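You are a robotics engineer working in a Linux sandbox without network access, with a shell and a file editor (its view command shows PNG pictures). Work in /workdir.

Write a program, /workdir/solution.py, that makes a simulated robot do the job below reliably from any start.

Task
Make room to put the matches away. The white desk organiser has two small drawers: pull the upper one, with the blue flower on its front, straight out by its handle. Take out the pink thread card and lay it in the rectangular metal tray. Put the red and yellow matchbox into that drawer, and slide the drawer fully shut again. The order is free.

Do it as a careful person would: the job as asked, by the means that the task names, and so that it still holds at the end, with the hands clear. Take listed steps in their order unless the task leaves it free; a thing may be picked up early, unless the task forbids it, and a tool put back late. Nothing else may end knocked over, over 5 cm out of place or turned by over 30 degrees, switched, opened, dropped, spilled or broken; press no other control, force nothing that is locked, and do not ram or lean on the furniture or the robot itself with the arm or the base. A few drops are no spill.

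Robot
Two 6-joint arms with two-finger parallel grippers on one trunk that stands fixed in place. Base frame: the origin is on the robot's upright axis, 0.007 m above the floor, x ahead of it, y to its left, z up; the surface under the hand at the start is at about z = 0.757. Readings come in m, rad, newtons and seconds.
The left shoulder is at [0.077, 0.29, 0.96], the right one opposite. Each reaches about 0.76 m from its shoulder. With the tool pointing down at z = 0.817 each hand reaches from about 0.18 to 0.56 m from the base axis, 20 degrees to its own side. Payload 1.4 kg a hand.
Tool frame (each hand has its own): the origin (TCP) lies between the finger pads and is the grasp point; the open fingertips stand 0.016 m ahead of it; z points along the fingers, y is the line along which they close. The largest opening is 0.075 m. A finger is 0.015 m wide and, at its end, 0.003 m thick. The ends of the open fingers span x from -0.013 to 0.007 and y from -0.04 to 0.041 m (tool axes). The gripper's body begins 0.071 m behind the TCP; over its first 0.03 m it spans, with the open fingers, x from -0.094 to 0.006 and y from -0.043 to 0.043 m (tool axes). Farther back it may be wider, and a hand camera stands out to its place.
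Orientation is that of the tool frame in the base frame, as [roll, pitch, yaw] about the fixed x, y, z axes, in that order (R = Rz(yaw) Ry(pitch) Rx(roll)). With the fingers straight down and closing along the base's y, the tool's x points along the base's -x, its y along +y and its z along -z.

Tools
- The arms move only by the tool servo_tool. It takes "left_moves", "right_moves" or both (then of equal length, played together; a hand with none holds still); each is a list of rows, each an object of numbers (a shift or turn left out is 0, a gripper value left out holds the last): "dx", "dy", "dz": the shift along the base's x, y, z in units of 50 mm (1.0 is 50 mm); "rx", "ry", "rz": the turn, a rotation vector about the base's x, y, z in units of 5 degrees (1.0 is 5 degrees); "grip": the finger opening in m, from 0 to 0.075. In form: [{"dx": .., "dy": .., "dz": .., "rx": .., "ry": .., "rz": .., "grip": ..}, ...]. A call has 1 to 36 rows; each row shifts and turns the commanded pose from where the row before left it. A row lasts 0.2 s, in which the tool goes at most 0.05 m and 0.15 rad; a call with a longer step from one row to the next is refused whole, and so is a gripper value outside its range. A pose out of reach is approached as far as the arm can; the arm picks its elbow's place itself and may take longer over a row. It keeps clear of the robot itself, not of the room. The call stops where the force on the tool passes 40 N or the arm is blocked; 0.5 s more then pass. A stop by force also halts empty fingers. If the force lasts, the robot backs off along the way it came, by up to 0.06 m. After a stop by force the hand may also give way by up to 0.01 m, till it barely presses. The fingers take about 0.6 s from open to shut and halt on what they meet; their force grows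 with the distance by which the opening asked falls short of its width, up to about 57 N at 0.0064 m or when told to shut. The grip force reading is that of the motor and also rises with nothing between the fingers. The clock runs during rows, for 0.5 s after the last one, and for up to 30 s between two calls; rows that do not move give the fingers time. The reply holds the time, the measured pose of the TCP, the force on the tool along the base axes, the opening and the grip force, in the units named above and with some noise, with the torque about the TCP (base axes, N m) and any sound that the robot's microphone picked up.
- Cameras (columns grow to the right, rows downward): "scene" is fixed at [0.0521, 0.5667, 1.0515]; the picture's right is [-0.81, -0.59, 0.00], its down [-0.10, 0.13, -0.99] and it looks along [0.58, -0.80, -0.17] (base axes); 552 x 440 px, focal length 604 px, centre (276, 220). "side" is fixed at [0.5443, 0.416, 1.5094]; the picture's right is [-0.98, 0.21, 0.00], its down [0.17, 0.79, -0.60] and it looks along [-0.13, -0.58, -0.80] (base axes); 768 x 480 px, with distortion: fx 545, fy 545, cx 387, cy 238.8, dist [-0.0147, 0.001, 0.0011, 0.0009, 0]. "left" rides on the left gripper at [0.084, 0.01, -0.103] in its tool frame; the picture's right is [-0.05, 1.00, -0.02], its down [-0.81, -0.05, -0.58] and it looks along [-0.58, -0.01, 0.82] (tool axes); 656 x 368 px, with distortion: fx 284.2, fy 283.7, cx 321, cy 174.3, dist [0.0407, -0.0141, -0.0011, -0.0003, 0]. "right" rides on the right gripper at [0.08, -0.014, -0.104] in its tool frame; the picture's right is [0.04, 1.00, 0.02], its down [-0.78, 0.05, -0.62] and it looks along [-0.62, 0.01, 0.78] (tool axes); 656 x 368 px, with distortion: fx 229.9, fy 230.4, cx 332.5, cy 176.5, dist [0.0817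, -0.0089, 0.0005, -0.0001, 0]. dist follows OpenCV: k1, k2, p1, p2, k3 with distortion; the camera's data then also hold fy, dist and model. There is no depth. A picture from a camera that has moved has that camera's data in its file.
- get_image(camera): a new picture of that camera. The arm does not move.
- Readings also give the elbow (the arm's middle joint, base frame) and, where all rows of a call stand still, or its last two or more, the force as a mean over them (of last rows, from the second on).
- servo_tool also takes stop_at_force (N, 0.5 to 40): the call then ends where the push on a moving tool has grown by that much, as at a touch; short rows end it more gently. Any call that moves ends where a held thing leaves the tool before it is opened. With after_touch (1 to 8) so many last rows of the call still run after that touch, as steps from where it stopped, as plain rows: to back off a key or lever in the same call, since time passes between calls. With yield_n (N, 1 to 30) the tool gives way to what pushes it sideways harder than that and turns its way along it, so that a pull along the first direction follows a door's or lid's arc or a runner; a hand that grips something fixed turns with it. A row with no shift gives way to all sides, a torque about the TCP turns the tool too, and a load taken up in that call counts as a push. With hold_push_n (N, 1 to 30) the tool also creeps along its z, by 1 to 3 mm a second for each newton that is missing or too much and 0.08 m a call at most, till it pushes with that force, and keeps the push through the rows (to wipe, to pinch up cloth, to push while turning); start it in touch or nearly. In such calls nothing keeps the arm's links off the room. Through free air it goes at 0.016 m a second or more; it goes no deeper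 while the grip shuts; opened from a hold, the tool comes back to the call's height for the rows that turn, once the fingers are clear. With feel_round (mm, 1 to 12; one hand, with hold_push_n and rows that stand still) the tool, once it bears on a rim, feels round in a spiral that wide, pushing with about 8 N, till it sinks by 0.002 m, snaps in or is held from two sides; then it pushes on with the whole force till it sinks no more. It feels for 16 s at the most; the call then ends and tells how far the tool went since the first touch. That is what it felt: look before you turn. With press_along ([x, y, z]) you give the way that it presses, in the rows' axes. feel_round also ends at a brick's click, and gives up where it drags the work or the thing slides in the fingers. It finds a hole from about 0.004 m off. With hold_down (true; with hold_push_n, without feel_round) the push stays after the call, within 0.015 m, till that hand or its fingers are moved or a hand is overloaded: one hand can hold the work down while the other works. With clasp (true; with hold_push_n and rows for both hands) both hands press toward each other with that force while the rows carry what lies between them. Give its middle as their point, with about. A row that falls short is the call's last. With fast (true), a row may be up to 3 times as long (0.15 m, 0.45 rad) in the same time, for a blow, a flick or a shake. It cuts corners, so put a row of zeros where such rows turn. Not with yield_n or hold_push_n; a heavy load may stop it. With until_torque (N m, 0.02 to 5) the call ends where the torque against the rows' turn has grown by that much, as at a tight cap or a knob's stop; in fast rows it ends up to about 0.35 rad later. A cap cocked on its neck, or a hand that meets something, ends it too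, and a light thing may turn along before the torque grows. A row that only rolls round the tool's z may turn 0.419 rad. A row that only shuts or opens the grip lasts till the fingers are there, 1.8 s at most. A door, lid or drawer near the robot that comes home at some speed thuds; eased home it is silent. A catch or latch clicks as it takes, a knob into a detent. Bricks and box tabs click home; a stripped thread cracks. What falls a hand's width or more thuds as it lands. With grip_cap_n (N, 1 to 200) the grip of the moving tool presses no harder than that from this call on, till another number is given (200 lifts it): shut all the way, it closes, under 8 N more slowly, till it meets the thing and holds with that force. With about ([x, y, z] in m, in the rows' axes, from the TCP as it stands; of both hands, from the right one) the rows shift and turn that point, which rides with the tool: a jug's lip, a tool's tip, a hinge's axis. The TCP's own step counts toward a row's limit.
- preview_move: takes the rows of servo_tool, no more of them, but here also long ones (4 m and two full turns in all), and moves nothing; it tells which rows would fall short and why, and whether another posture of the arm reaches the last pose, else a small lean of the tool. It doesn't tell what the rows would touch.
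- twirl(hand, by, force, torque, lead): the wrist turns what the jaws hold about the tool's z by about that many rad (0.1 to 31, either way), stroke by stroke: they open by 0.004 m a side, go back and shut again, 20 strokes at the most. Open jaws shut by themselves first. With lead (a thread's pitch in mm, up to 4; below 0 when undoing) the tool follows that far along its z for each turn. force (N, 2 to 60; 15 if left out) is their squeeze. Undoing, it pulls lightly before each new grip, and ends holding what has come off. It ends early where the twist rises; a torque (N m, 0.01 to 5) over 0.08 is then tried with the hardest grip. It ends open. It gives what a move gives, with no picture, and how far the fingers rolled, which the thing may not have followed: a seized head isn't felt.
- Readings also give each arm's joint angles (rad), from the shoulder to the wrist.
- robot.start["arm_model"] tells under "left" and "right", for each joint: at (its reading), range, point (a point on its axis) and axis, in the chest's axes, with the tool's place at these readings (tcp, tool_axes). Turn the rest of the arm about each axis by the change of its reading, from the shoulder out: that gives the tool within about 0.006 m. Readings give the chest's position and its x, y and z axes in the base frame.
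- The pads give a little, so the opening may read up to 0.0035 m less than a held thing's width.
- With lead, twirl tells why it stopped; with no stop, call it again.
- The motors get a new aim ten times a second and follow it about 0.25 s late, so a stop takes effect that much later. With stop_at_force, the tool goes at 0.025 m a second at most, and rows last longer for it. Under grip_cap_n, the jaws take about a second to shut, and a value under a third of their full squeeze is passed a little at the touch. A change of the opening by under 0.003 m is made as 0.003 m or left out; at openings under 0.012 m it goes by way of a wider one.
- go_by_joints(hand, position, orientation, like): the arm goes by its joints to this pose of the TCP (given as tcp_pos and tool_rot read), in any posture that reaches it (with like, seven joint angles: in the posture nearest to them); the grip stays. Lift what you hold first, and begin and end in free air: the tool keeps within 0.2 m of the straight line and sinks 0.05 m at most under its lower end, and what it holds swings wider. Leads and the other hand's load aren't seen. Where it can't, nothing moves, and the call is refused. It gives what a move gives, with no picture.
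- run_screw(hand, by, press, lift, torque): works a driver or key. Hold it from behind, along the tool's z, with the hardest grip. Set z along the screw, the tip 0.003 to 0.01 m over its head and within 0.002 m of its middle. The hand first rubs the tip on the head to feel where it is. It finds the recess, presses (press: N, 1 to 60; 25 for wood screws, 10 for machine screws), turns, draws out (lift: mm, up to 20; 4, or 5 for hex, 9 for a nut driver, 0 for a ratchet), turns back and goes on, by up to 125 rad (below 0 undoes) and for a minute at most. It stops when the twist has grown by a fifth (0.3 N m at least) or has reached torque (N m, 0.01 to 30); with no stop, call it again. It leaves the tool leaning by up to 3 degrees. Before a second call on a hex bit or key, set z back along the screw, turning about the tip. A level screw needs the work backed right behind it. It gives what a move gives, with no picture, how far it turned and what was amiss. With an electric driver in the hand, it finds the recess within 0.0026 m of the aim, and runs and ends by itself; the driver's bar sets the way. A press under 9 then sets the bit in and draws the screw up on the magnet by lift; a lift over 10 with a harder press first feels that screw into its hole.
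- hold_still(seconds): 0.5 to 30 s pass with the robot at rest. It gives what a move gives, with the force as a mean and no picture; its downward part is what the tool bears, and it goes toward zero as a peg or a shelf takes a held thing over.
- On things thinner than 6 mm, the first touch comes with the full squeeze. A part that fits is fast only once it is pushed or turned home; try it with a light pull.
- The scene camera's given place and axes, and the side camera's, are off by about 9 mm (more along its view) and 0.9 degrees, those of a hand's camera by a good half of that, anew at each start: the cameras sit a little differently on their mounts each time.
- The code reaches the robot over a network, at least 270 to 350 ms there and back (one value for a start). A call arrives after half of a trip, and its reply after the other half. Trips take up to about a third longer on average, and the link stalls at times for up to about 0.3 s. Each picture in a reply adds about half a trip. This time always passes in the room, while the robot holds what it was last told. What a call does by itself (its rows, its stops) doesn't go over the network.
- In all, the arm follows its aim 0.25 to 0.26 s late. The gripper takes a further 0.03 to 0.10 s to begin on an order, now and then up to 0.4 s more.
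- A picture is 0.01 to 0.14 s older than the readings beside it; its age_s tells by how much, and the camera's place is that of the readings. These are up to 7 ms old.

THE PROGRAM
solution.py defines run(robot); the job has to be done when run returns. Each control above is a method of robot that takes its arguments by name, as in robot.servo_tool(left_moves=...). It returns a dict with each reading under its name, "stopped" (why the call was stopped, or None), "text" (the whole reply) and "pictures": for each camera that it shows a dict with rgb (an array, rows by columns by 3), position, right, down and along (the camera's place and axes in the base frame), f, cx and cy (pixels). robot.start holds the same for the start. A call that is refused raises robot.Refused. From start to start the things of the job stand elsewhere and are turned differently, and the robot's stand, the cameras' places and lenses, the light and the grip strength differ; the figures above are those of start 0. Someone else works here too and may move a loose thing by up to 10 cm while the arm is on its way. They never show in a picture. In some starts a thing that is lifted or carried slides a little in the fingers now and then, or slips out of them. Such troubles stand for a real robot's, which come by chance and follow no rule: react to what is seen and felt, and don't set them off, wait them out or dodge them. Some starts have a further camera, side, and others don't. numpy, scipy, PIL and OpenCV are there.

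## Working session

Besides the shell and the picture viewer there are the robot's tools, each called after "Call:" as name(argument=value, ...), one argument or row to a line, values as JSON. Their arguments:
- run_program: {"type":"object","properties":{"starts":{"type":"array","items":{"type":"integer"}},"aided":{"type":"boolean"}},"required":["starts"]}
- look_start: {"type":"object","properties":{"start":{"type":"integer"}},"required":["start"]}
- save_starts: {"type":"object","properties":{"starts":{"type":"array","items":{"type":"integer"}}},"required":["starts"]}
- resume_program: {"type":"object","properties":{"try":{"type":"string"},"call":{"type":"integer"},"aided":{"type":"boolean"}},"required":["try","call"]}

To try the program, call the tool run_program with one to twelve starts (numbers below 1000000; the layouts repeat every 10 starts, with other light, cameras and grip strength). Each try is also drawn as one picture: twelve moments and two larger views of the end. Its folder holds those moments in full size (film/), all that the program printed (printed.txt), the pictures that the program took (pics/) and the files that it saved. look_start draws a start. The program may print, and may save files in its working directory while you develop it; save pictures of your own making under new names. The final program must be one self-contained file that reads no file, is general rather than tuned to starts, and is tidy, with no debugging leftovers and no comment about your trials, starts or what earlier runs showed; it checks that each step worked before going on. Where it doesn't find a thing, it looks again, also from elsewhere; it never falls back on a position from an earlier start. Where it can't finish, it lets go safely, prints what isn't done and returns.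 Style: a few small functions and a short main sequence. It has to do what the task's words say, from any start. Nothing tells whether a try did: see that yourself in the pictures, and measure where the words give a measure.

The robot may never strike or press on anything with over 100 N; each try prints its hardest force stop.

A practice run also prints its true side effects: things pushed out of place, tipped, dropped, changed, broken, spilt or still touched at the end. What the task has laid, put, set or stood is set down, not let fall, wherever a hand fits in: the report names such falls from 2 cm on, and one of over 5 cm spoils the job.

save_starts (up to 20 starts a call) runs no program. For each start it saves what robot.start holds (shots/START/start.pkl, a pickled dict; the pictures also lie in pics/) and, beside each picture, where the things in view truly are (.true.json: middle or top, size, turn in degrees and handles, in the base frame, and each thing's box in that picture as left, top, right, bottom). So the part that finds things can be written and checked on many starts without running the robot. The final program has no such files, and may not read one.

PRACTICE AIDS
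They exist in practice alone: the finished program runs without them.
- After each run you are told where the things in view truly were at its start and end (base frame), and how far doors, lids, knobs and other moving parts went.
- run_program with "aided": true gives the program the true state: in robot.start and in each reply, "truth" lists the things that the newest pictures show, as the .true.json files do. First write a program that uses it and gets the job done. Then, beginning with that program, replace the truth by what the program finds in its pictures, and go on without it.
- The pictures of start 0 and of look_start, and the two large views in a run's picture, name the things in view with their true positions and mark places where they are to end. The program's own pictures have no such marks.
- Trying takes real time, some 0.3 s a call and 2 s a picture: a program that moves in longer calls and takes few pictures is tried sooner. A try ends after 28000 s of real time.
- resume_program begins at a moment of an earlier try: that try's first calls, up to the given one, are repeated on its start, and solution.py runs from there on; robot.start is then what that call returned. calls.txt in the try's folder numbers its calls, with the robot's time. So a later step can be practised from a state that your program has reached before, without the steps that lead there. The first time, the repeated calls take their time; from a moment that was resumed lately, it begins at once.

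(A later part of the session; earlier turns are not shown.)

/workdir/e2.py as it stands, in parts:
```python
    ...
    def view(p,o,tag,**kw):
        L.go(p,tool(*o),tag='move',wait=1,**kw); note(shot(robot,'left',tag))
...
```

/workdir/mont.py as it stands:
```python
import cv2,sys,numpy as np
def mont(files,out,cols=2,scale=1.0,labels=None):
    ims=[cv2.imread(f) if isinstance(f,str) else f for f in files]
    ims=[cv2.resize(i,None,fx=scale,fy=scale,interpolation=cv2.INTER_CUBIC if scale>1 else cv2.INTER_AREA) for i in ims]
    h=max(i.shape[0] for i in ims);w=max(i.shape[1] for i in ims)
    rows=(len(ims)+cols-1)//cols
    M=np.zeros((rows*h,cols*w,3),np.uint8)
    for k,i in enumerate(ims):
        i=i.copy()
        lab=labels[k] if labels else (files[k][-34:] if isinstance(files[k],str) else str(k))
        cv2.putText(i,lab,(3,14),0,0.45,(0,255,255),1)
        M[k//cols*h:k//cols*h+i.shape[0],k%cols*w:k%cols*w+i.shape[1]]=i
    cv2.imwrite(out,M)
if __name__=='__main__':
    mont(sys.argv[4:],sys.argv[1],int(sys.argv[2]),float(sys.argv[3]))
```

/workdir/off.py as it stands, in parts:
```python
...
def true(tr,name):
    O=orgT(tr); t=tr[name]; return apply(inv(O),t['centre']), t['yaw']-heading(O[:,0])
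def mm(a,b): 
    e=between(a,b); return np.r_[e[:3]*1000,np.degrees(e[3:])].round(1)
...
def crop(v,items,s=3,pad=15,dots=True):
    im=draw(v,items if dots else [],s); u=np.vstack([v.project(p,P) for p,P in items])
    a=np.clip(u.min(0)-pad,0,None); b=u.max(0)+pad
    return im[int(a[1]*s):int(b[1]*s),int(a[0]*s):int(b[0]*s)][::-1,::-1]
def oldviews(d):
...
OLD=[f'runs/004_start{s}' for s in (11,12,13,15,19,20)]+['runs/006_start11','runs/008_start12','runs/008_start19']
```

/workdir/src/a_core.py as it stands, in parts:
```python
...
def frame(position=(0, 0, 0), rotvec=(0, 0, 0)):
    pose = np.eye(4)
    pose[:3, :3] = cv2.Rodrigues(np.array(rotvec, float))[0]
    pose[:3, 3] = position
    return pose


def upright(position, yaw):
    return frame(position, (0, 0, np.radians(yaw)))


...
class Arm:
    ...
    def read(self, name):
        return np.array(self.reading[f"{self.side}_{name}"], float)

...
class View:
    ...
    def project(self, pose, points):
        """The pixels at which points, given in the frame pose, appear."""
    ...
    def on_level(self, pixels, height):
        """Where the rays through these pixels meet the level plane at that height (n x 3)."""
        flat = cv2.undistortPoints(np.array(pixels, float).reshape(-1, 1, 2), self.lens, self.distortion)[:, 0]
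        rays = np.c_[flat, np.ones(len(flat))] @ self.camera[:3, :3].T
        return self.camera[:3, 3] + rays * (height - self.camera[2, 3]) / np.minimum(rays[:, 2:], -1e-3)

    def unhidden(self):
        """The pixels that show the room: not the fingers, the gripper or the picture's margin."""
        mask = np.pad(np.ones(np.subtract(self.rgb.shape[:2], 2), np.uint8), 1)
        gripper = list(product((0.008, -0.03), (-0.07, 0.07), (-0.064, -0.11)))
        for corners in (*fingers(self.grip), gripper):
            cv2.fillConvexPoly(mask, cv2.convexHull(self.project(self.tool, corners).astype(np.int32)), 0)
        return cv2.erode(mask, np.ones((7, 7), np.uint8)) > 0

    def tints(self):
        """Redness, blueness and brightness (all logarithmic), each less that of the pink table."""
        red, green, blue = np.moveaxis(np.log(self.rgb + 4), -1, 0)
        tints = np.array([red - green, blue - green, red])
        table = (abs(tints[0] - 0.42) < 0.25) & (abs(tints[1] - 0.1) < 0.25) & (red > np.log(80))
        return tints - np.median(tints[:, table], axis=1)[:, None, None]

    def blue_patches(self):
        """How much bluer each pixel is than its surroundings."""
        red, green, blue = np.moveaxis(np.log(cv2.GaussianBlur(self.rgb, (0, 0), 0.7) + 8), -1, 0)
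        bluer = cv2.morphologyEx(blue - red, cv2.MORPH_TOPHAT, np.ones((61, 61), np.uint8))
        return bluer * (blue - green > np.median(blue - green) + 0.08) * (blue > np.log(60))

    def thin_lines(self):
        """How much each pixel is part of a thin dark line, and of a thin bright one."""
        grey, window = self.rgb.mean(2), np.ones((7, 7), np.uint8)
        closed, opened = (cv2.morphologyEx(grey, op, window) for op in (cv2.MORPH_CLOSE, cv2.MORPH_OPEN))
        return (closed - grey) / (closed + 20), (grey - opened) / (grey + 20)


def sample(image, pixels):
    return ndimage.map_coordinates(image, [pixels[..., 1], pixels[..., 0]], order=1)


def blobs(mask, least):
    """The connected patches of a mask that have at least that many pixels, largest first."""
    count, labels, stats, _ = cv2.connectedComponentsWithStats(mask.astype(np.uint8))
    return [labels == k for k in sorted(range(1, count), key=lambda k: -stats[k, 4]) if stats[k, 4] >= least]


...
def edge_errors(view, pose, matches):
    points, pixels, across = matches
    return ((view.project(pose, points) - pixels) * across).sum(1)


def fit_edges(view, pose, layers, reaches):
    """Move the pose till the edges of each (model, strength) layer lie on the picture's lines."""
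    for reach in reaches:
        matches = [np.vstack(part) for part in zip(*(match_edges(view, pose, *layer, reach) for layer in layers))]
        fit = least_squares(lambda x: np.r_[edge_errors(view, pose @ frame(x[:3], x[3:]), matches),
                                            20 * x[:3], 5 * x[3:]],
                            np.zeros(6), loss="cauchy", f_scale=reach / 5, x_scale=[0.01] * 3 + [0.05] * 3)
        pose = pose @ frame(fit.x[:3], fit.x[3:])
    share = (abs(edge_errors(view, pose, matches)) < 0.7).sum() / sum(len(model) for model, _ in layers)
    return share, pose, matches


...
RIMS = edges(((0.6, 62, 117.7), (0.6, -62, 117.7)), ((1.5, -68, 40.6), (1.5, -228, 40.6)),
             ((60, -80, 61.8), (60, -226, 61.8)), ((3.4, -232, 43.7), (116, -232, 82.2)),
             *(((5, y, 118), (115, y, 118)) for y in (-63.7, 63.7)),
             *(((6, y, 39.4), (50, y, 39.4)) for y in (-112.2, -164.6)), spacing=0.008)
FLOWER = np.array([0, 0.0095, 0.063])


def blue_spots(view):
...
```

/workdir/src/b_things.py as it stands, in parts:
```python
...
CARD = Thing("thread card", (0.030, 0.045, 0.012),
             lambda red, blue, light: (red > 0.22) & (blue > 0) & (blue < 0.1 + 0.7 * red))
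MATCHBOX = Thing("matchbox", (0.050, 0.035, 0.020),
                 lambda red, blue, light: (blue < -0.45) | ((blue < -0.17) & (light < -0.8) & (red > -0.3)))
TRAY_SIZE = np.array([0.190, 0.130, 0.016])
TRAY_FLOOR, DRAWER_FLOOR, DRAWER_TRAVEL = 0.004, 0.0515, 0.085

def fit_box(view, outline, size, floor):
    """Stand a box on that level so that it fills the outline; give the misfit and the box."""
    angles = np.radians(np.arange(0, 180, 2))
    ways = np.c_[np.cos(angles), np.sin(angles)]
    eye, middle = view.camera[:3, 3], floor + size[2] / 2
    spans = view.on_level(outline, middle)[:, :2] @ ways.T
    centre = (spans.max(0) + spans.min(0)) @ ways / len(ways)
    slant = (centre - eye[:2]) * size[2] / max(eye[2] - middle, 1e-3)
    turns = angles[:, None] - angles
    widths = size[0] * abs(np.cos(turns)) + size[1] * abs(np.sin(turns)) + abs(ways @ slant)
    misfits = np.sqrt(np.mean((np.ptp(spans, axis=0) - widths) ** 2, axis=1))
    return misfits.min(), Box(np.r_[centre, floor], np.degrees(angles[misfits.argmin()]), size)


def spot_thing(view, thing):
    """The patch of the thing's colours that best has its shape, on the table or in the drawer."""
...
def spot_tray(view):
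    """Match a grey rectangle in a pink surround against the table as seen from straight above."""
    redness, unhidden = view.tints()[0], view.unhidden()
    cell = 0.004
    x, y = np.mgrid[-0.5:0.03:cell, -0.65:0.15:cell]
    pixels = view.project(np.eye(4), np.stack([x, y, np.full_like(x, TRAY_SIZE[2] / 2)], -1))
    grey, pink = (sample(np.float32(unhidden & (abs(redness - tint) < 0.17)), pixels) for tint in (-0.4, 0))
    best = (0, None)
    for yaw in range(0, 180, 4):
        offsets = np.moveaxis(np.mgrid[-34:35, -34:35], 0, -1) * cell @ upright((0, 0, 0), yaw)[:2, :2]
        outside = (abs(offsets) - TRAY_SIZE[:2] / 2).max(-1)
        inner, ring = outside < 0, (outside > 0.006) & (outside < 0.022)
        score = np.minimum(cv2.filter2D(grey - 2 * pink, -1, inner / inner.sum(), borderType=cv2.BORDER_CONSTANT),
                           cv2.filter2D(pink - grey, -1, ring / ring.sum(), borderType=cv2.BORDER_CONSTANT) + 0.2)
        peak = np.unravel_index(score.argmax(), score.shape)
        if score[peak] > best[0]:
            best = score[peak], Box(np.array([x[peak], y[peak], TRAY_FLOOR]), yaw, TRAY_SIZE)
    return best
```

View /workdir/v/a.png

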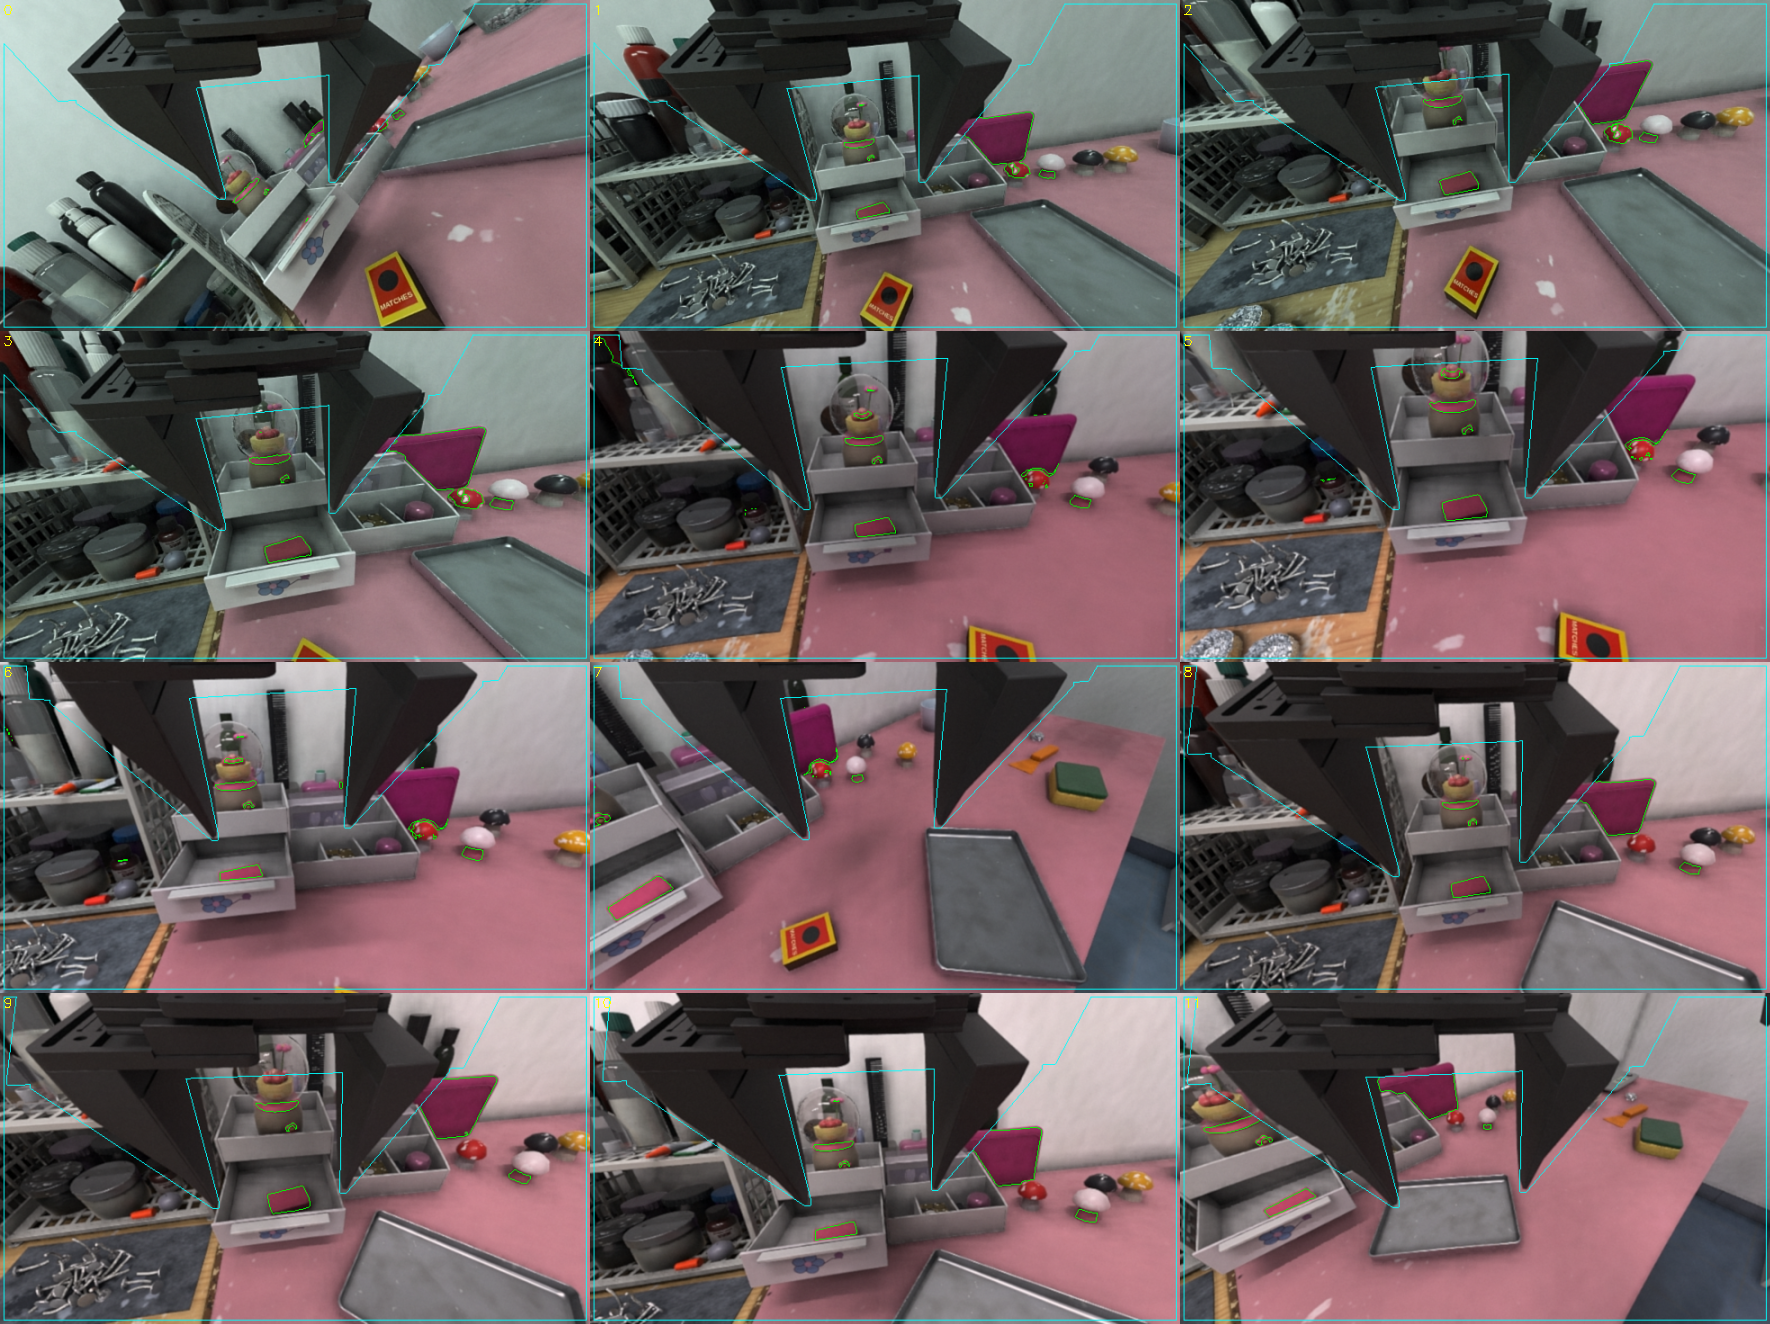

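```bash
cd /workdir && cat > t11.py <<'E'
from off import *
ims=[]
for d,idx in (('runs/006_start11',(21,)),('runs/008_start12',(14,)),('runs/008_start19',(14,))):
    arm,V=oldviews(d); print(d)
    for i in idx:
        v=V[i]; p,y=true(v.tr,'pink thread card'); u=v.project(np.eye(4),p+[0,0,.006]).astype(int)
        b=[b for b in blobs(CARD.coloured(*v.tints()),100) if b[u[1],u[0]]][0]
        o=cv2.convexHull(cv2.findNonZero(np.uint8(b)))
        print(fit_box(v,o,CARD.size,DRAWER_FLOOR),cv2.minAreaRect(np.float32(v.on_level(o,0.0575)[:,:2]*1000)))
        C=np.array(list(product((-1,1),repeat=3)))*[.0225,.015,.006]
        ims.append((255*(crop(v,[(upright(p,y),C)],6,20)/255.)**.6).astype(np.uint8))
mont(ims,'v/a.png',3,1)
E
time python3 t11.py
```

```text
runs/006_start11
(np.float64(0.010046711168584665), Box(foot=array([-0.0306, -0.007 ,  0.0515]), yaw=np.float64(6.000000000000001), size=(0.03, 0.045, 0.012))) ((-32.27838897705078, -6.702426910400391), (34.6530876159668, 45.91203308105469), 11.768960952758789)
runs/008_start12
(np.float64(0.009237935335983752), Box(foot=array([-0.0366, -0.0073,  0.0515]), yaw=np.float64(6.000000000000001), size=(0.03, 0.045, 0.012))) ((-37.995243072509766, -6.672340393066406), (35.67144012451172, 45.8364372253418), 10.210577011108398)
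runs/008_start19
(np.float64(0.008142176237903285), Box(foot=array([-0.0332, -0.0055,  0.0515]), yaw=np.float64(8.0), size=(0.03, 0.045, 0.012))) ((-34.65117263793945, -5.336874008178711), (35.61095428466797, 45.46282196044922), 10.297954559326172)
real	0m0.740s
user	0m0.784s
sys	0m0.161s
```

View /workdir/v/a.png

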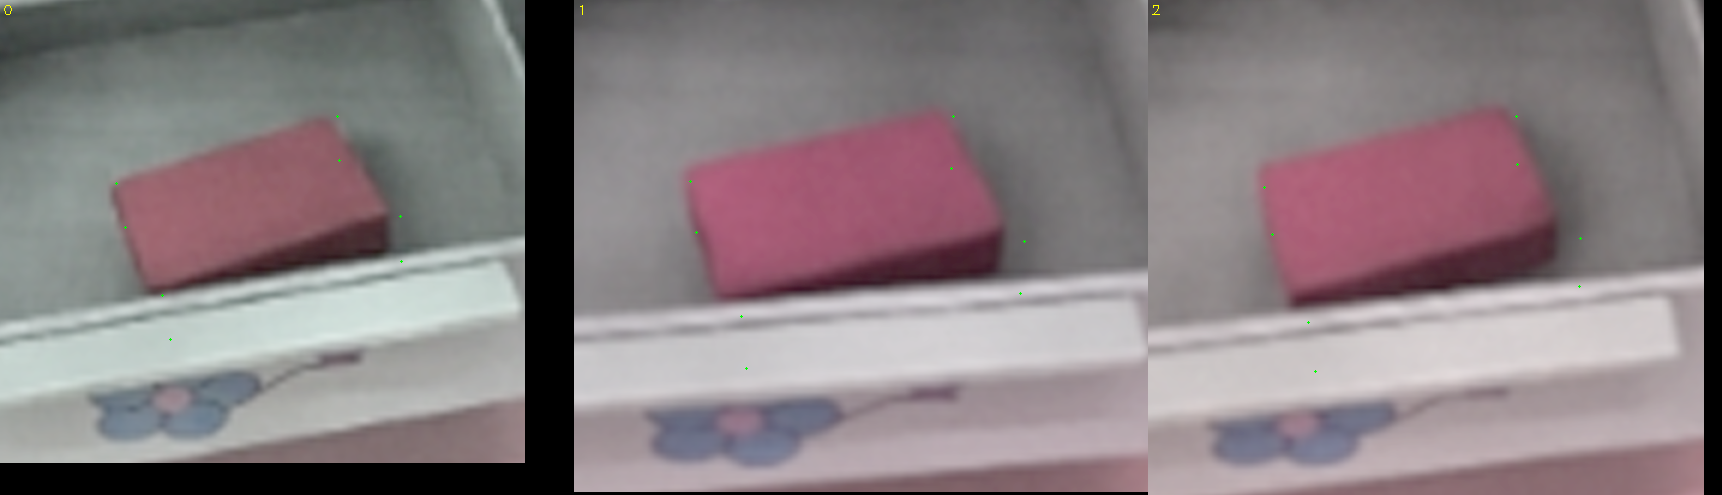

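```bash
cd /workdir && python3 - <<'E'
s=open('src/a_core.py').read()
def rep(a,b):
    global s
    assert s.count(a)==1,(a,s.count(a)); s=s.replace(a,b)
rep("def fit_edges(view, pose, layers, reaches):","def fit_edges(view, pose, layers, reaches, firmness=(20, 20, 20, 5, 5, 5)):")
rep('''edge_errors(view, pose @ frame(x[:3], x[3:]), matches),
                                            20 * x[:3], 5 * x[3:]],''','''edge_errors(view, pose @ frame(x[:3], x[3:]), matches), x * firmness],''')
rep('''FLOWER = np.array([0, 0.0095, 0.063])
''','''FLOWER = np.array([0, 0.0095, 0.063])
HANDLE_HEIGHT, DRAWER_FLOOR, DRAWER_TRAVEL = 0.082, 0.0515, 0.085
''')
s+='''

def track_organiser(view):
    """How far the organiser has slid from the origin, judged by its rims alone."""
    bright = view.thin_lines()[1] / 0.05 * view.unhidden()
    blurred = cv2.GaussianBlur(np.minimum(bright, 3), (0, 0), 1.5)
    shifts = np.arange(-0.021, 0.022, 0.003)
    guess = max((upright((x, y, 0), yaw) for x, y, yaw in product(shifts, shifts, np.arange(-7.5, 8, 1.5))),
                key=lambda pose: sample(blurred, view.project(pose, RIMS[:, 0])).sum())
    share, pose, _ = fit_edges(view, guess, [(RIMS, bright)], (4, 3, 2, 2), (20, 20, 1000, 300, 300, 5))
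    return share, pose


def drawer_opening(view, organiser):
    """How far the upper drawer stands out, from where the lower edge of its flower is seen."""
    openings, angles = np.arange(-0.006, DRAWER_TRAVEL + 0.008, 0.0005), np.radians(np.arange(185, 360, 5))
    centres = FLOWER - openings[:, None, None] * [1, 0, 0]
    spokes = np.c_[0 * angles, np.cos(angles), np.sin(angles)]
    blue = view.blue_patches()
    inner, outer = (sum(sample(blue, view.project(organiser, centres + radius * spokes)).mean(1) for radius in radii)
                    for radii in ((0.007, 0.0085, 0.010), (0.0115, 0.013, 0.0145)))
    return (inner - outer).max() / 3, openings[(inner - outer).argmax()]
'''
open('src/a_core.py','w').write(s)
s=open('src/b_things.py').read()
rep("TRAY_FLOOR, DRAWER_FLOOR, DRAWER_TRAVEL = 0.004, 0.0515, 0.085","TRAY_FLOOR = 0.004")
rep('''    widths = size[0] * abs(np.cos(turns)) + size[1] * abs(np.sin(turns)) + abs(ways @ slant)
    misfits = np.sqrt(np.mean((np.ptp(spans, axis=0) - widths) ** 2, axis=1))
''','''    widths = (size[0] - BLUR) * abs(np.cos(turns)) + (size[1] - BLUR) * abs(np.sin(turns)) + BLUR
    errors = np.ptp(spans, axis=0) - abs(ways @ slant) - widths
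    misfits = errors.std(1) + 0.4 * abs(errors.mean(1))
''')
rep("TRAY_FLOOR = 0.004","TRAY_FLOOR = 0.004\nBLUR = 0.006  # the diameter to which corners look rounded")
rep("np.full_like(x, TRAY_SIZE[2] / 2)","np.full_like(x, TRAY_SIZE[2])")
open('src/b_things.py','w').write(s)
E
cat > t11.py <<'E'
from off import *
for d in OLD:
    arm,V=oldviews(d); print(d)
    for i,v in enumerate(V):
        u=v.project(np.eye(4),FLOWER-[v.tr['upper organiser drawer']['now'],0,0]).astype(int)
        o=''
        if 20<u[0]<636 and 20<u[1]<348 and v.unhidden()[u[1]-12:u[1]+12,u[0]-12:u[0]+12].all():
            t=time.time(); q,P=track_organiser(v); c,op=drawer_opening(v,P); e=v.camera[:3,3]-FLOWER
            o+=f"q {q:.2f} {mm(np.eye(4),P)} c {c:.2f} op {op*1000:.1f} true {v.tr['upper organiser drawer']['now']*1000:.1f} el {np.degrees(np.arcsin(e[2]/norm(e))):.0f} d {norm(e):.2f}"
        for th in (CARD,MATCHBOX):
            q,b=spot_thing(v,th)
            if b and (o or th is CARD): o+=f' | {th.name[:5]} {q*1000:.1f} {(b.foot*1000).round(0)} {b.yaw:.0f}'
        if o: print('  ',i,o)
E
time python3 t11.py
```

```text
runs/004_start11
   0 q 0.11 [-4.2 21.1 -0.2  0.   0.   0.6] c 0.00 op 12.0 true 0.0 el 33 d 0.42
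   1 q 0.64 [ 0.8 -4.5 -1.7 -0.5  0.1 -0.1] c 0.27 op -0.5 true 0.0 el 36 d 0.43 | match 2.3 [-121.   -8.    0.] 140
   2 q 0.61 [-1.2 -1.7 -1.1 -0.3  0.1  0.2] c 0.38 op -0.5 true 0.0 el 39 d 0.41 | match 2.1 [-122.   -6.    0.] 138
   3 q 0.89 [-0.3  0.5 -0.6 -0.1  0.   0.4] c 0.25 op -1.0 true 0.0 el 35 d 0.34
   4 q 0.59 [-0.4 -0.3 -0.2 -0.4  0.   0.1] c 0.25 op 0.0 true 0.0 el 39 d 0.29 | match 1.7 [-123.   -5.    0.] 138
   5 q 0.93 [-0.6 -1.1 -0.3 -0.   0.1  0.1] c 0.25 op -1.5 true 0.0 el 29 d 0.27
   6 q 0.53 [-3.5  1.8  1.5  0.2 -0.   0.6] c 0.26 op -3.0 true 0.0 el 25 d 0.32 | match 2.0 [-122.   -4.    0.] 140
   7 q 0.82 [-2.  -2.1 -2.5 -0.4  1.   0.2] c 0.26 op 0.0 true 0.0 el 23 d 0.35
   8 q 0.83 [-0.4  1.   0.  -0.1 -0.1  0.3] c 0.26 op -2.5 true 0.0 el 19 d 0.25
   9 q 0.59 [-0.6  0.2  0.1  0.  -0.   0.2] c 0.29 op -1.5 true 0.0 el 21 d 0.25
   10 q 0.76 [-1.3  0.2  0.1  0.1 -0.   0.3] c 0.30 op -1.0 true 0.0 el 22 d 0.24 | match 1.5 [-123.   -6.    0.] 142
   11 q 0.64 [ 1.6  2.8  0.1  0.   0.1 -0.1] c 0.32 op 1.0 true 0.0 el 21 d 0.20 | match 1.4 [-123.   -4.    0.] 142
   12 q 0.85 [ 1.1  0.1 -1.2 -0.2  0.1  0.2] c 0.27 op -1.0 true 0.0 el 28 d 0.31
runs/004_start12
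   0 q 0.32 [-5.9 -1.  -1.1  0.   0.2 -0. ] c 0.29 op -0.5 true 0.0 el 34 d 0.46
   4 q 0.50 [-2.5  0.   1.8 -0.2  0.5  0.4] c 0.28 op -0.5 true 0.0 el 41 d 0.29 | match 1.6 [-164. -101.    0.] 66
   5 q 0.80 [-1.3 -0.7  0.6  0.1  0.3  0.2] c 0.28 op -1.0 true 0.0 el 29 d 0.26
   6 q 0.60 [-1.3 -1.2  0.5  0.2  0.   0.7] c 0.25 op -3.0 true 0.0 el 24 d 0.31 | match 2.5 [-163. -100.    0.] 64
   7 q 0.90 [-2.6  0.9 -1.9 -0.3  0.9  0.4] c 0.28 op 0.5 true 0.0 el 23 d 0.34
   8 q 0.74 [-0.9  1.  -0.2 -0.1  0.1  0.3] c 0.28 op -1.5 true 0.0 el 20 d 0.25
   9 q 0.61 [ 0.5 -0.6  0.1 -0.   0.1 -0.4] c 0.34 op 0.0 true 0.0 el 19 d 0.24 | match 1.6 [-164. -101.    0.] 64
   10 q 0.70 [ 0.2  0.4 -0.1 -0.1  0.2 -0.1] c 0.35 op 0.0 true 0.0 el 21 d 0.22
   11 q 0.58 [ 1.3  0.3  0.1  0.1 -0.  -0.1] c 0.35 op 0.5 true 0.0 el 21 d 0.17
   12 q 0.82 [-1.8  0.3 -1.5 -0.1  0.4  0.5] c 0.29 op -1.5 true 0.0 el 28 d 0.31
   13 q 0.54 [-1.9 -0.   1.5 -0.2  0.2  0.3] c 0.35 op -0.5 true 0.0 el 33 d 0.30 | match 1.5 [-163.  -99.    0.] 66
runs/004_start13
   0 q 0.05 [-22.9  20.   -0.    0.    0.    9.6] c 0.00 op -1.5 true 0.0 el 33 d 0.43 | match 2.1 [-321. -160.    0.] 56
   1 q 0.64 [-1.  -2.  -3.1 -0.1  0.1 -0.1] c 0.32 op -0.5 true 0.0 el 37 d 0.44 | match 2.1 [-319. -160.    0.] 56
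   2 q 0.51 [-3.  -0.1 -1.5  0.1  0.1  0.4] c 0.37 op -0.5 true 0.0 el 38 d 0.43
   3 q 0.66 [-1.9  0.9 -1.1  0.1  0.1  0.5] c 0.27 op -1.0 true 0.0 el 33 d 0.36
   4 q 0.26 [-1.6  1.8  0.3  0.   0.   0.5] c 0.27 op 0.0 true 0.0 el 41 d 0.29
   5 q 0.80 [ 0.9 -1.4 -0.5 -0.   0.1 -0.1] c 0.26 op -0.5 true 0.0 el 30 d 0.27
   6 q 0.53 [-0.7 -0.1 -0.2  0.1 -0.1  0.4] c 0.26 op -2.0 true 0.0 el 25 d 0.32
   7 q 0.83 [-1.8 -1.6 -3.6 -0.5  0.6  0.2] c 0.25 op -1.0 true 0.0 el 23 d 0.35
   8 q 0.49 [ 1.5  1.2 -0.3 -0.2  0.  -0.3] c 0.29 op -1.0 true 0.0 el 19 d 0.25
   9 q 0.67 [-0.5  0.6  0.2  0.1  0.   0. ] c 0.32 op -1.0 true 0.0 el 23 d 0.25
   10 q 0.87 [-0.7  0.4  0.2  0.1 -0.3  0.1] c 0.33 op 0.0 true 0.0 el 26 d 0.23
   11 q 0.62 [ 0.8  3.3 -0.1  0.  -0.3  0.3] c 0.37 op 0.5 true 0.0 el 27 d 0.18
   12 q 0.77 [ 0.3  0.3 -1.4 -0.3  0.1  0.2] c 0.30 op -1.5 true 0.0 el 27 d 0.32
   13 q 0.24 [-3.1 -2.3 -2.4 -0.   0.  -0. ] c 0.33 op -1.5 true 0.0 el 23 d 0.43 | match 1.1 [-319. -160.    0.] 58
   14 q 0.17 [-24.2  -2.3   0.4   0.    0.1   1.1] c 0.37 op -6.0 true 0.0 el 5 d 0.44 | match 4.0 [-317. -162.    0.] 60
runs/004_start15
   0 q 0.06 [ 1.5 39.  -0.1  0.   0.  -6.6] c 0.02 op 86.5 true 0.0 el 29 d 0.47 | match 2.5 [-282.  -38.    0.] 96
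   1 q 0.50 [-1.  -3.4 -0.7 -0.1  0.1  0.1] c 0.31 op -0.5 true 0.0 el 35 d 0.44
   2 q 0.53 [-0.9 -0.9 -1.7 -0.3  0.2  0.3] c 0.32 op -1.0 true 0.0 el 37 d 0.42
   3 q 0.67 [-1.3  1.2 -0.2 -0.   0.1  0.4] c 0.29 op -1.0 true 0.0 el 33 d 0.35
   4 q 0.51 [-0.6  0.2  0.1 -0.4  0.1  0.1] c 0.29 op 0.0 true 0.0 el 39 d 0.29
   5 q 0.87 [-0.3 -0.8 -0.4 -0.1  0.2 -0. ] c 0.29 op -1.5 true 0.0 el 29 d 0.27
   6 q 0.55 [-1.2  0.3  0.   0.2  0.   0.4] c 0.28 op -3.0 true 0.0 el 24 d 0.31
   7 q 0.83 [-1.2 -1.8 -1.7 -0.4  1.   0.2] c 0.26 op 0.0 true 0.0 el 23 d 0.35
   8 q 0.76 [-0.3  0.5  0.3 -0.1  0.2  0.2] c 0.31 op -2.0 true 0.0 el 19 d 0.25
   9 q 0.62 [ 0.2  0.5 -0.   0.  -0.1 -0. ] c 0.34 op -1.0 true 0.0 el 23 d 0.24
   10 q 0.75 [-0.4  0.2  0.1  0.1  0.  -0.1] c 0.35 op -0.5 true 0.0 el 25 d 0.23
   11 q 0.57 [-1.1  3.1  0.8  0.1  0.   0.4] c 0.36 op -0.5 true 0.0 el 26 d 0.19
   12 q 0.75 [ 0.3  0.3 -0.8 -0.2  0.2  0.2] c 0.29 op -1.0 true 0.0 el 27 d 0.31
   13 q 0.14 [-5.5 -4.6 -0.4  0.   0.1  0.2] c 0.29 op -3.0 true 0.0 el 23 d 0.41 | threa 7.0 [-284.  -40.    0.] 2 | match 1.9 [-281.  -37.    0.] 98
   14 q 0.32 [-15.4  21.4  -0.7   1.7  -0.1   9.2] c 0.00 op 67.5 true 0.0 el 5 d 0.44 | match 4.1 [-279.  -36.    0.] 98
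runs/004_start19
   0 q 0.18 [-3.5 -3.2 -1.7  0.1  0.1  0.5] c 0.34 op 0.5 true 0.0 el 38 d 0.47 | match 1.5 [-304.  -23.    0.] 14
   1 q 0.38 [-2.7 -1.9 -0.6 -0.   0.1  0.8] c 0.30 op -1.0 true 0.0 el 32 d 0.48
   2 q 0.54 [-0.4 -0.2 -2.2 -0.   0.1  0.2] c 0.34 op 0.0 true 0.0 el 35 d 0.44
   3 q 0.59 [-0.9  1.1 -1.1 -0.1  0.1  0.4] c 0.26 op -1.5 true 0.0 el 31 d 0.38
   4 q 0.57 [-1.   0.5  0.4 -0.2  0.1  0.1] c 0.25 op -0.5 true 0.0 el 40 d 0.29
   5 q 0.88 [-0.7 -0.6  0.1 -0.   0.2  0. ] c 0.27 op -1.0 true 0.0 el 30 d 0.27
   6 q 0.46 [-2.3  2.2  0.7  0.1  0.   0.1] c 0.28 op -1.5 true 0.0 el 25 d 0.31
   7 q 0.81 [-1.2 -0.5 -1.4 -0.3  0.8  0.3] c 0.26 op 0.0 true 0.0 el 23 d 0.35
   8 q 0.86 [-0.9  0.4  0.  -0.1  0.1  0.1] c 0.28 op -2.5 true 0.0 el 20 d 0.25
   9 q 0.50 [-0.3  0.4 -0.1 -0.  -0.1  0.1] c 0.34 op -2.0 true 0.0 el 19 d 0.24
   10 q 0.61 [ 0.2 -0.9 -0.2  0.1  0.1 -0.1] c 0.37 op -1.5 true 0.0 el 19 d 0.23
   11 q 0.55 [-0.   1.6  0.2 -0.   0.4 -0. ] c 0.38 op -0.5 true 0.0 el 18 d 0.18
   12 q 0.83 [-0.   0.9 -1.6 -0.1  0.2  0.3] c 0.28 op -1.0 true 0.0 el 29 d 0.31
   14 q 0.31 [-52.   12.6  -0.3  -0.9   0.1   1.7] c 0.00 op 15.5 true 0.0 el 5 d 0.46 | match 3.7 [-299.  -21.    0.] 16
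   15 q 0.46 [-0.1 -1.1 -1.1 -0.2 -0.   0.4] c 0.30 op -2.0 true 0.0 el 24 d 0.36
runs/004_start20
   1 q 0.59 [-0.4 -1.3 -1.3 -0.   0.1 -0.1] c 0.33 op -0.5 true 0.0 el 34 d 0.44
   2 q 0.40 [-1.6  0.  -2.4  0.1  0.2  0.4] c 0.30 op -0.5 true 0.0 el 34 d 0.44
   3 q 0.72 [-0.7  1.9 -2.   0.1  0.2  0.3] c 0.31 op -1.5 true 0.0 el 29 d 0.37 | match 1.9 [-105. -102.    0.] 34
   4 q 0.59 [-1.1 -1.7  0.3 -0.1  0.2 -0.1] c 0.31 op 0.0 true 0.0 el 40 d 0.29 | match 1.2 [-105. -107.    0.] 34
   5 q 0.95 [-0.6 -0.6  0.  -0.   0.2  0. ] c 0.31 op -0.5 true 0.0 el 29 d 0.27
   6 q 0.53 [-0.5  0.3 -1.2  0.1  0.1  0. ] c 0.31 op -1.5 true 0.0 el 25 d 0.32 | match 2.8 [-105. -104.    0.] 36
   7 q 0.83 [-0.6 -0.5 -0.7 -0.3  0.7  0.1] c 0.29 op 1.0 true 0.0 el 23 d 0.35
   8 q 0.83 [ 0.   0.6  0.1 -0.1  0.3 -0.1] c 0.33 op -0.5 true 0.0 el 19 d 0.25
   9 q 0.54 [-1.6  0.4  0.4  0.1  0.   0.1] c 0.37 op -1.5 true 0.0 el 22 d 0.25 | match 1.3 [-104. -106.    0.] 34
   10 q 0.79 [ 0.1 -0.4 -0.2  0.1  0.  -0. ] c 0.39 op 0.0 true 0.0 el 26 d 0.23
   11 q 0.60 [0.9 1.7 0.1 0.  0.  0.1] c 0.40 op 1.0 true 0.0 el 26 d 0.18
   12 q 0.77 [-0.1  1.2 -1.1 -0.2  0.3  0.1] c 0.33 op -0.5 true 0.0 el 27 d 0.32
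   13 q 0.58 [ 6.1  2.7  3.5 -0.1  0.   0.3] c 0.36 op 0.5 true 0.0 el 40 d 0.25 | match 1.5 [ -96. -105.    0.] 34
runs/006_start11
   0 q 0.11 [-2.3 21.  -0.2  0.   0.   0.3] c 0.00 op 12.5 true 0.0 el 34 d 0.42
   1 q 0.11 [-2.4 20.6 -0.1 -0.   0.   0.2] c 0.00 op 12.5 true 0.0 el 34 d 0.42
   2 q 0.88 [-2.1 -3.2 -0.7 -0.2  0.8 -0.3] c 0.25 op -2.0 true 0.0 el 27 d 0.34
   3 q 0.88 [-1.6  0.1  0.1 -0.3  0.7 -0.1] c 0.24 op -1.5 true 0.0 el 27 d 0.28
   4 q 0.66 [ 0.9 -0.1 -0.4 -0.1  0.2 -0.3] c 0.28 op -2.0 true 0.0 el 18 d 0.26
   5 q 0.48 [-1.4  0.3  0.5  0.2  0.1 -0.2] c 0.30 op -1.5 true 0.0 el 19 d 0.26
   6 q 0.84 [-1.   0.1  0.1  0.   0.1  0.2] c 0.28 op -1.5 true 0.0 el 22 d 0.24 | match 0.9 [-122.   -6.    0.] 138
   7 q 0.16 [  2.6 -11.3   0.4   0.   -0.   -0.5] c 0.02 op -6.0 true 0.0 el 18 d 0.15
   8 q 0.11 [-14.9 -14.2  -0.   -0.1  -0.   -5. ] c 0.00 op 80.0 true 0.0 el 19 d 0.15
   9 q 0.11 [-13.4 -12.   -0.    0.   -0.   -6.2] c 0.00 op 84.0 true 2.4 el 18 d 0.15
   10 q 0.07 [-9.3 31.8  0.1 -0.  -0.  -2.7] c 0.00 op 78.0 true 6.3 el 17 d 0.15
   11 q 0.10 [-10.6  29.    0.   -0.   -0.   -3.5] c 0.00 op 88.5 true 9.9 el 17 d 0.16
   12 q 0.14 [31.5  4.2  2.8  0.  -0.  -5.6] c 0.12 op 13.5 true 14.3 el 16 d 0.16
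   13 q 0.15 [12.4 33.   1.  -0.  -0.1 -0.7] c 0.00 op -6.0 true 19.5 el 16 d 0.16
   14 q 0.16 [ 4.3 17.2  0.5 -0.2 -0.1 -4. ] c 0.00 op 57.0 true 34.0 el 15 d 0.18
   15 q 0.10 [-17.4  -0.4  -0.7  -0.   -0.    5.4] c 0.27 op 24.0 true 48.9 el 14 d 0.19
   16 q 0.10 [26.4  6.8  0.7 -0.1 -0.   6.8] c 0.26 op 86.5 true 64.0 el 13 d 0.21 | match 1.9 [-122.   -7.    0.] 138
   17 q 0.16 [96.  18.9  2.6 -0.  -0.   9.9] c 0.00 op -6.0 true 77.8 el 12 d 0.22 | match 1.8 [-121.   -7.    0.] 138
   18 q 0.26 [-1.8  3.9 -0.5 -0.2  0.2  0.7] c 0.26 op 75.5 true 77.9 el 9 d 0.25 | match 1.5 [-120.   -7.    0.] 138
   19 q 0.58 [ 1.   3.  -1.  -0.1  0.5 -0.2] c 0.38 op 77.5 true 77.9 el 22 d 0.29
   20 q 0.86 [ 0.8  0.7  0.1 -0.3  0.2 -0.5] c 0.40 op 77.5 true 77.9 el 34 d 0.32
   21 q 0.72 [ 1.2  0.4  1.8 -0.5  0.1 -0.7] c 0.37 op 78.5 true 77.9 el 40 d 0.28 | threa 6.6 [-30.  -7.  52.] 6 | match 1.6 [-122.   -5.    0.] 138
   22 q 0.80 [ 0.4 -0.9  2.  -0.2  0.2 -0.8] c 0.40 op 79.0 true 77.9 el 36 d 0.25
   23 q 0.79 [ 0.8 -0.5  1.6 -0.3  0.3 -1. ] c 0.35 op 80.0 true 77.9 el 28 d 0.21
runs/008_start12
   0 q 0.31 [-4.2 -3.6 -0.5 -0.   0.1 -0.2] c 0.28 op -1.0 true 0.0 el 34 d 0.46
   1 q 0.31 [-3.8 -3.4 -0.5 -0.   0.1 -0.2] c 0.29 op -1.0 true 0.0 el 34 d 0.46
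   2 q 0.83 [-1.1 -3.4 -1.6 -0.3  0.6 -0.2] c 0.32 op -1.5 true 0.0 el 24 d 0.35
   3 q 0.83 [ 0.  -0.1 -0.6 -0.2  0.3 -0.1] c 0.28 op -0.5 true 0.0 el 34 d 0.27
   4 q 0.81 [ 1.4 -0.6 -0.5 -0.2  0.2 -0.3] c 0.28 op -1.5 true 0.0 el 24 d 0.25
   5 q 0.75 [ 0.3 -0.   0.   0.   0.  -0.1] c 0.34 op -1.0 true 0.0 el 25 d 0.23
   6 q 0.83 [ 0.5 -0.  -0.4 -0.1  0.  -0.1] c 0.36 op 0.0 true 0.0 el 32 d 0.21
   7 q 0.32 [21.5 14.1 -1.9 -0.5 -1.8  5.5] c 0.11 op 9.5 true -0.0 el 19 d 0.14
   8 q 0.30 [35.1 24.8 -0.9 -0.4 -2.5  1.8] c 0.00 op -6.0 true 12.3 el 17 d 0.15
   9 q 0.41 [77.2 17.  -0.7 -0.6 -1.5 11.4] c 0.13 op 83.0 true 45.0 el 14 d 0.18
   10 q 0.12 [50.5 42.2  2.  -0.1 -0.   2.1] c 0.00 op -6.0 true 85.0 el 12 d 0.22
   11 q 0.21 [ 1.7 14.2 -1.7 -0.2  1.4 -2.2] c 0.04 op 92.5 true 85.0 el 10 d 0.25
   12 q 0.60 [ 3.2  2.1 -1.9 -0.1  0.2 -0.8] c 0.40 op 84.0 true 85.0 el 21 d 0.29
   13 q 0.89 [ 4.2 -0.1 -0.7 -0.3  0.1 -1.3] c 0.41 op 86.0 true 85.0 el 36 d 0.31
   14 q 0.75 [ 4.2 -0.3  0.1 -0.3  0.1 -1.4] c 0.43 op 86.0 true 85.0 el 40 d 0.28 | threa 6.1 [-37.  -7.  52.] 4
   15 q 0.78 [ 4.4 -1.9 -0.3 -0.3  0.2 -1.6] c 0.36 op 86.0 true 85.0 el 30 d 0.30
   16 q 0.49 [ 3.8 -3.2 -1.1 -0.4  0.2 -1.5] c 0.45 op 85.0 true 85.0 el 34 d 0.37 | match 1.8 [-162.  -99.    0.] 66
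   18 q 0.33 [ 3.2 -2.7 -0.3 -0.   0.  -0.8] c 0.00 op -6.0 true 85.0 el 31 d 0.40
runs/008_start19
   0 q 0.17 [-5.2 -4.2 -0.3  0.   0.  -0.7] c 0.35 op 0.0 true 0.0 el 38 d 0.47 | match 1.5 [-304.  -23.    0.] 14
   1 q 0.17 [-5.2 -3.9 -0.2  0.   0.  -0.6] c 0.35 op 0.0 true 0.0 el 38 d 0.47 | match 1.5 [-304.  -23.    0.] 14
   2 q 0.74 [-1.2 -3.3 -1.4 -0.3  0.1 -0. ] c 0.28 op -2.5 true 0.0 el 23 d 0.38
   3 q 0.88 [ 0.   0.1 -0.4 -0.3  0.2 -0.1] c 0.27 op -1.0 true 0.0 el 31 d 0.27
   4 q 0.83 [-0.6  0.2 -0.1 -0.2  0.2 -0.2] c 0.27 op -2.5 true 0.0 el 22 d 0.25
   5 q 0.50 [-0.7  0.   0.1  0.1 -0.   0.1] c 0.34 op -1.5 true 0.0 el 21 d 0.25
   6 q 0.61 [ 0.1 -1.4 -0.2  0.1  0.1  0.3] c 0.34 op -2.0 true 0.0 el 24 d 0.23
   7 q 0.13 [  7.7 -22.1   0.1  -0.   -0.   -3.2] c 0.00 op 91.5 true 0.0 el 15 d 0.14
   8 q 0.02 [-16.6 -17.5  -0.    0.1  -0.   -3.4] c 0.00 op 72.0 true 12.3 el 14 d 0.15
   9 q 0.11 [27.  45.3  0.7 -0.1 -0.   7.9] c 0.00 op -6.0 true 45.1 el 12 d 0.18
   10 q 0.10 [-27.3 -32.9  -1.6   0.   -0.   24.3] c 0.02 op 8.5 true 84.4 el 10 d 0.22
   11 q 0.25 [12.6 -2.1 -0.8  0.1  0.1 -2.2] c 0.33 op 88.5 true 84.4 el 8 d 0.25
   12 q 0.58 [ 5.7  3.2 -0.9 -0.2  0.2 -1.2] c 0.36 op 83.5 true 84.4 el 21 d 0.29
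   13 q 0.88 [ 6.4  0.5 -0.1 -0.3  0.1 -1.8] c 0.39 op 85.0 true 84.4 el 37 d 0.31
   14 q 0.77 [ 6.4  0.5  0.8 -0.3  0.1 -1.9] c 0.39 op 85.0 true 84.4 el 42 d 0.28 | threa 4.7 [-33.  -5.  52.] 8
   15 q 0.72 [ 7.5 -0.1  0.2 -0.4  0.1 -2. ] c 0.33 op 84.5 true 84.4 el 31 d 0.30
   16 q 0.44 [ 3.2 -2.3  0.4 -0.1 -0.  -1.5] c 0.40 op 82.5 true 84.4 el 32 d 0.41
   17 q 0.29 [ 2.2  0.9  0.1 -0.   0.  -1.8] c 0.29 op 83.0 true 84.4 el 31 d 0.45 | match 1.3 [-302.  -21.    0.] 16
real	0m43.716s
user	0m45.377s
sys	0m0.272s
```

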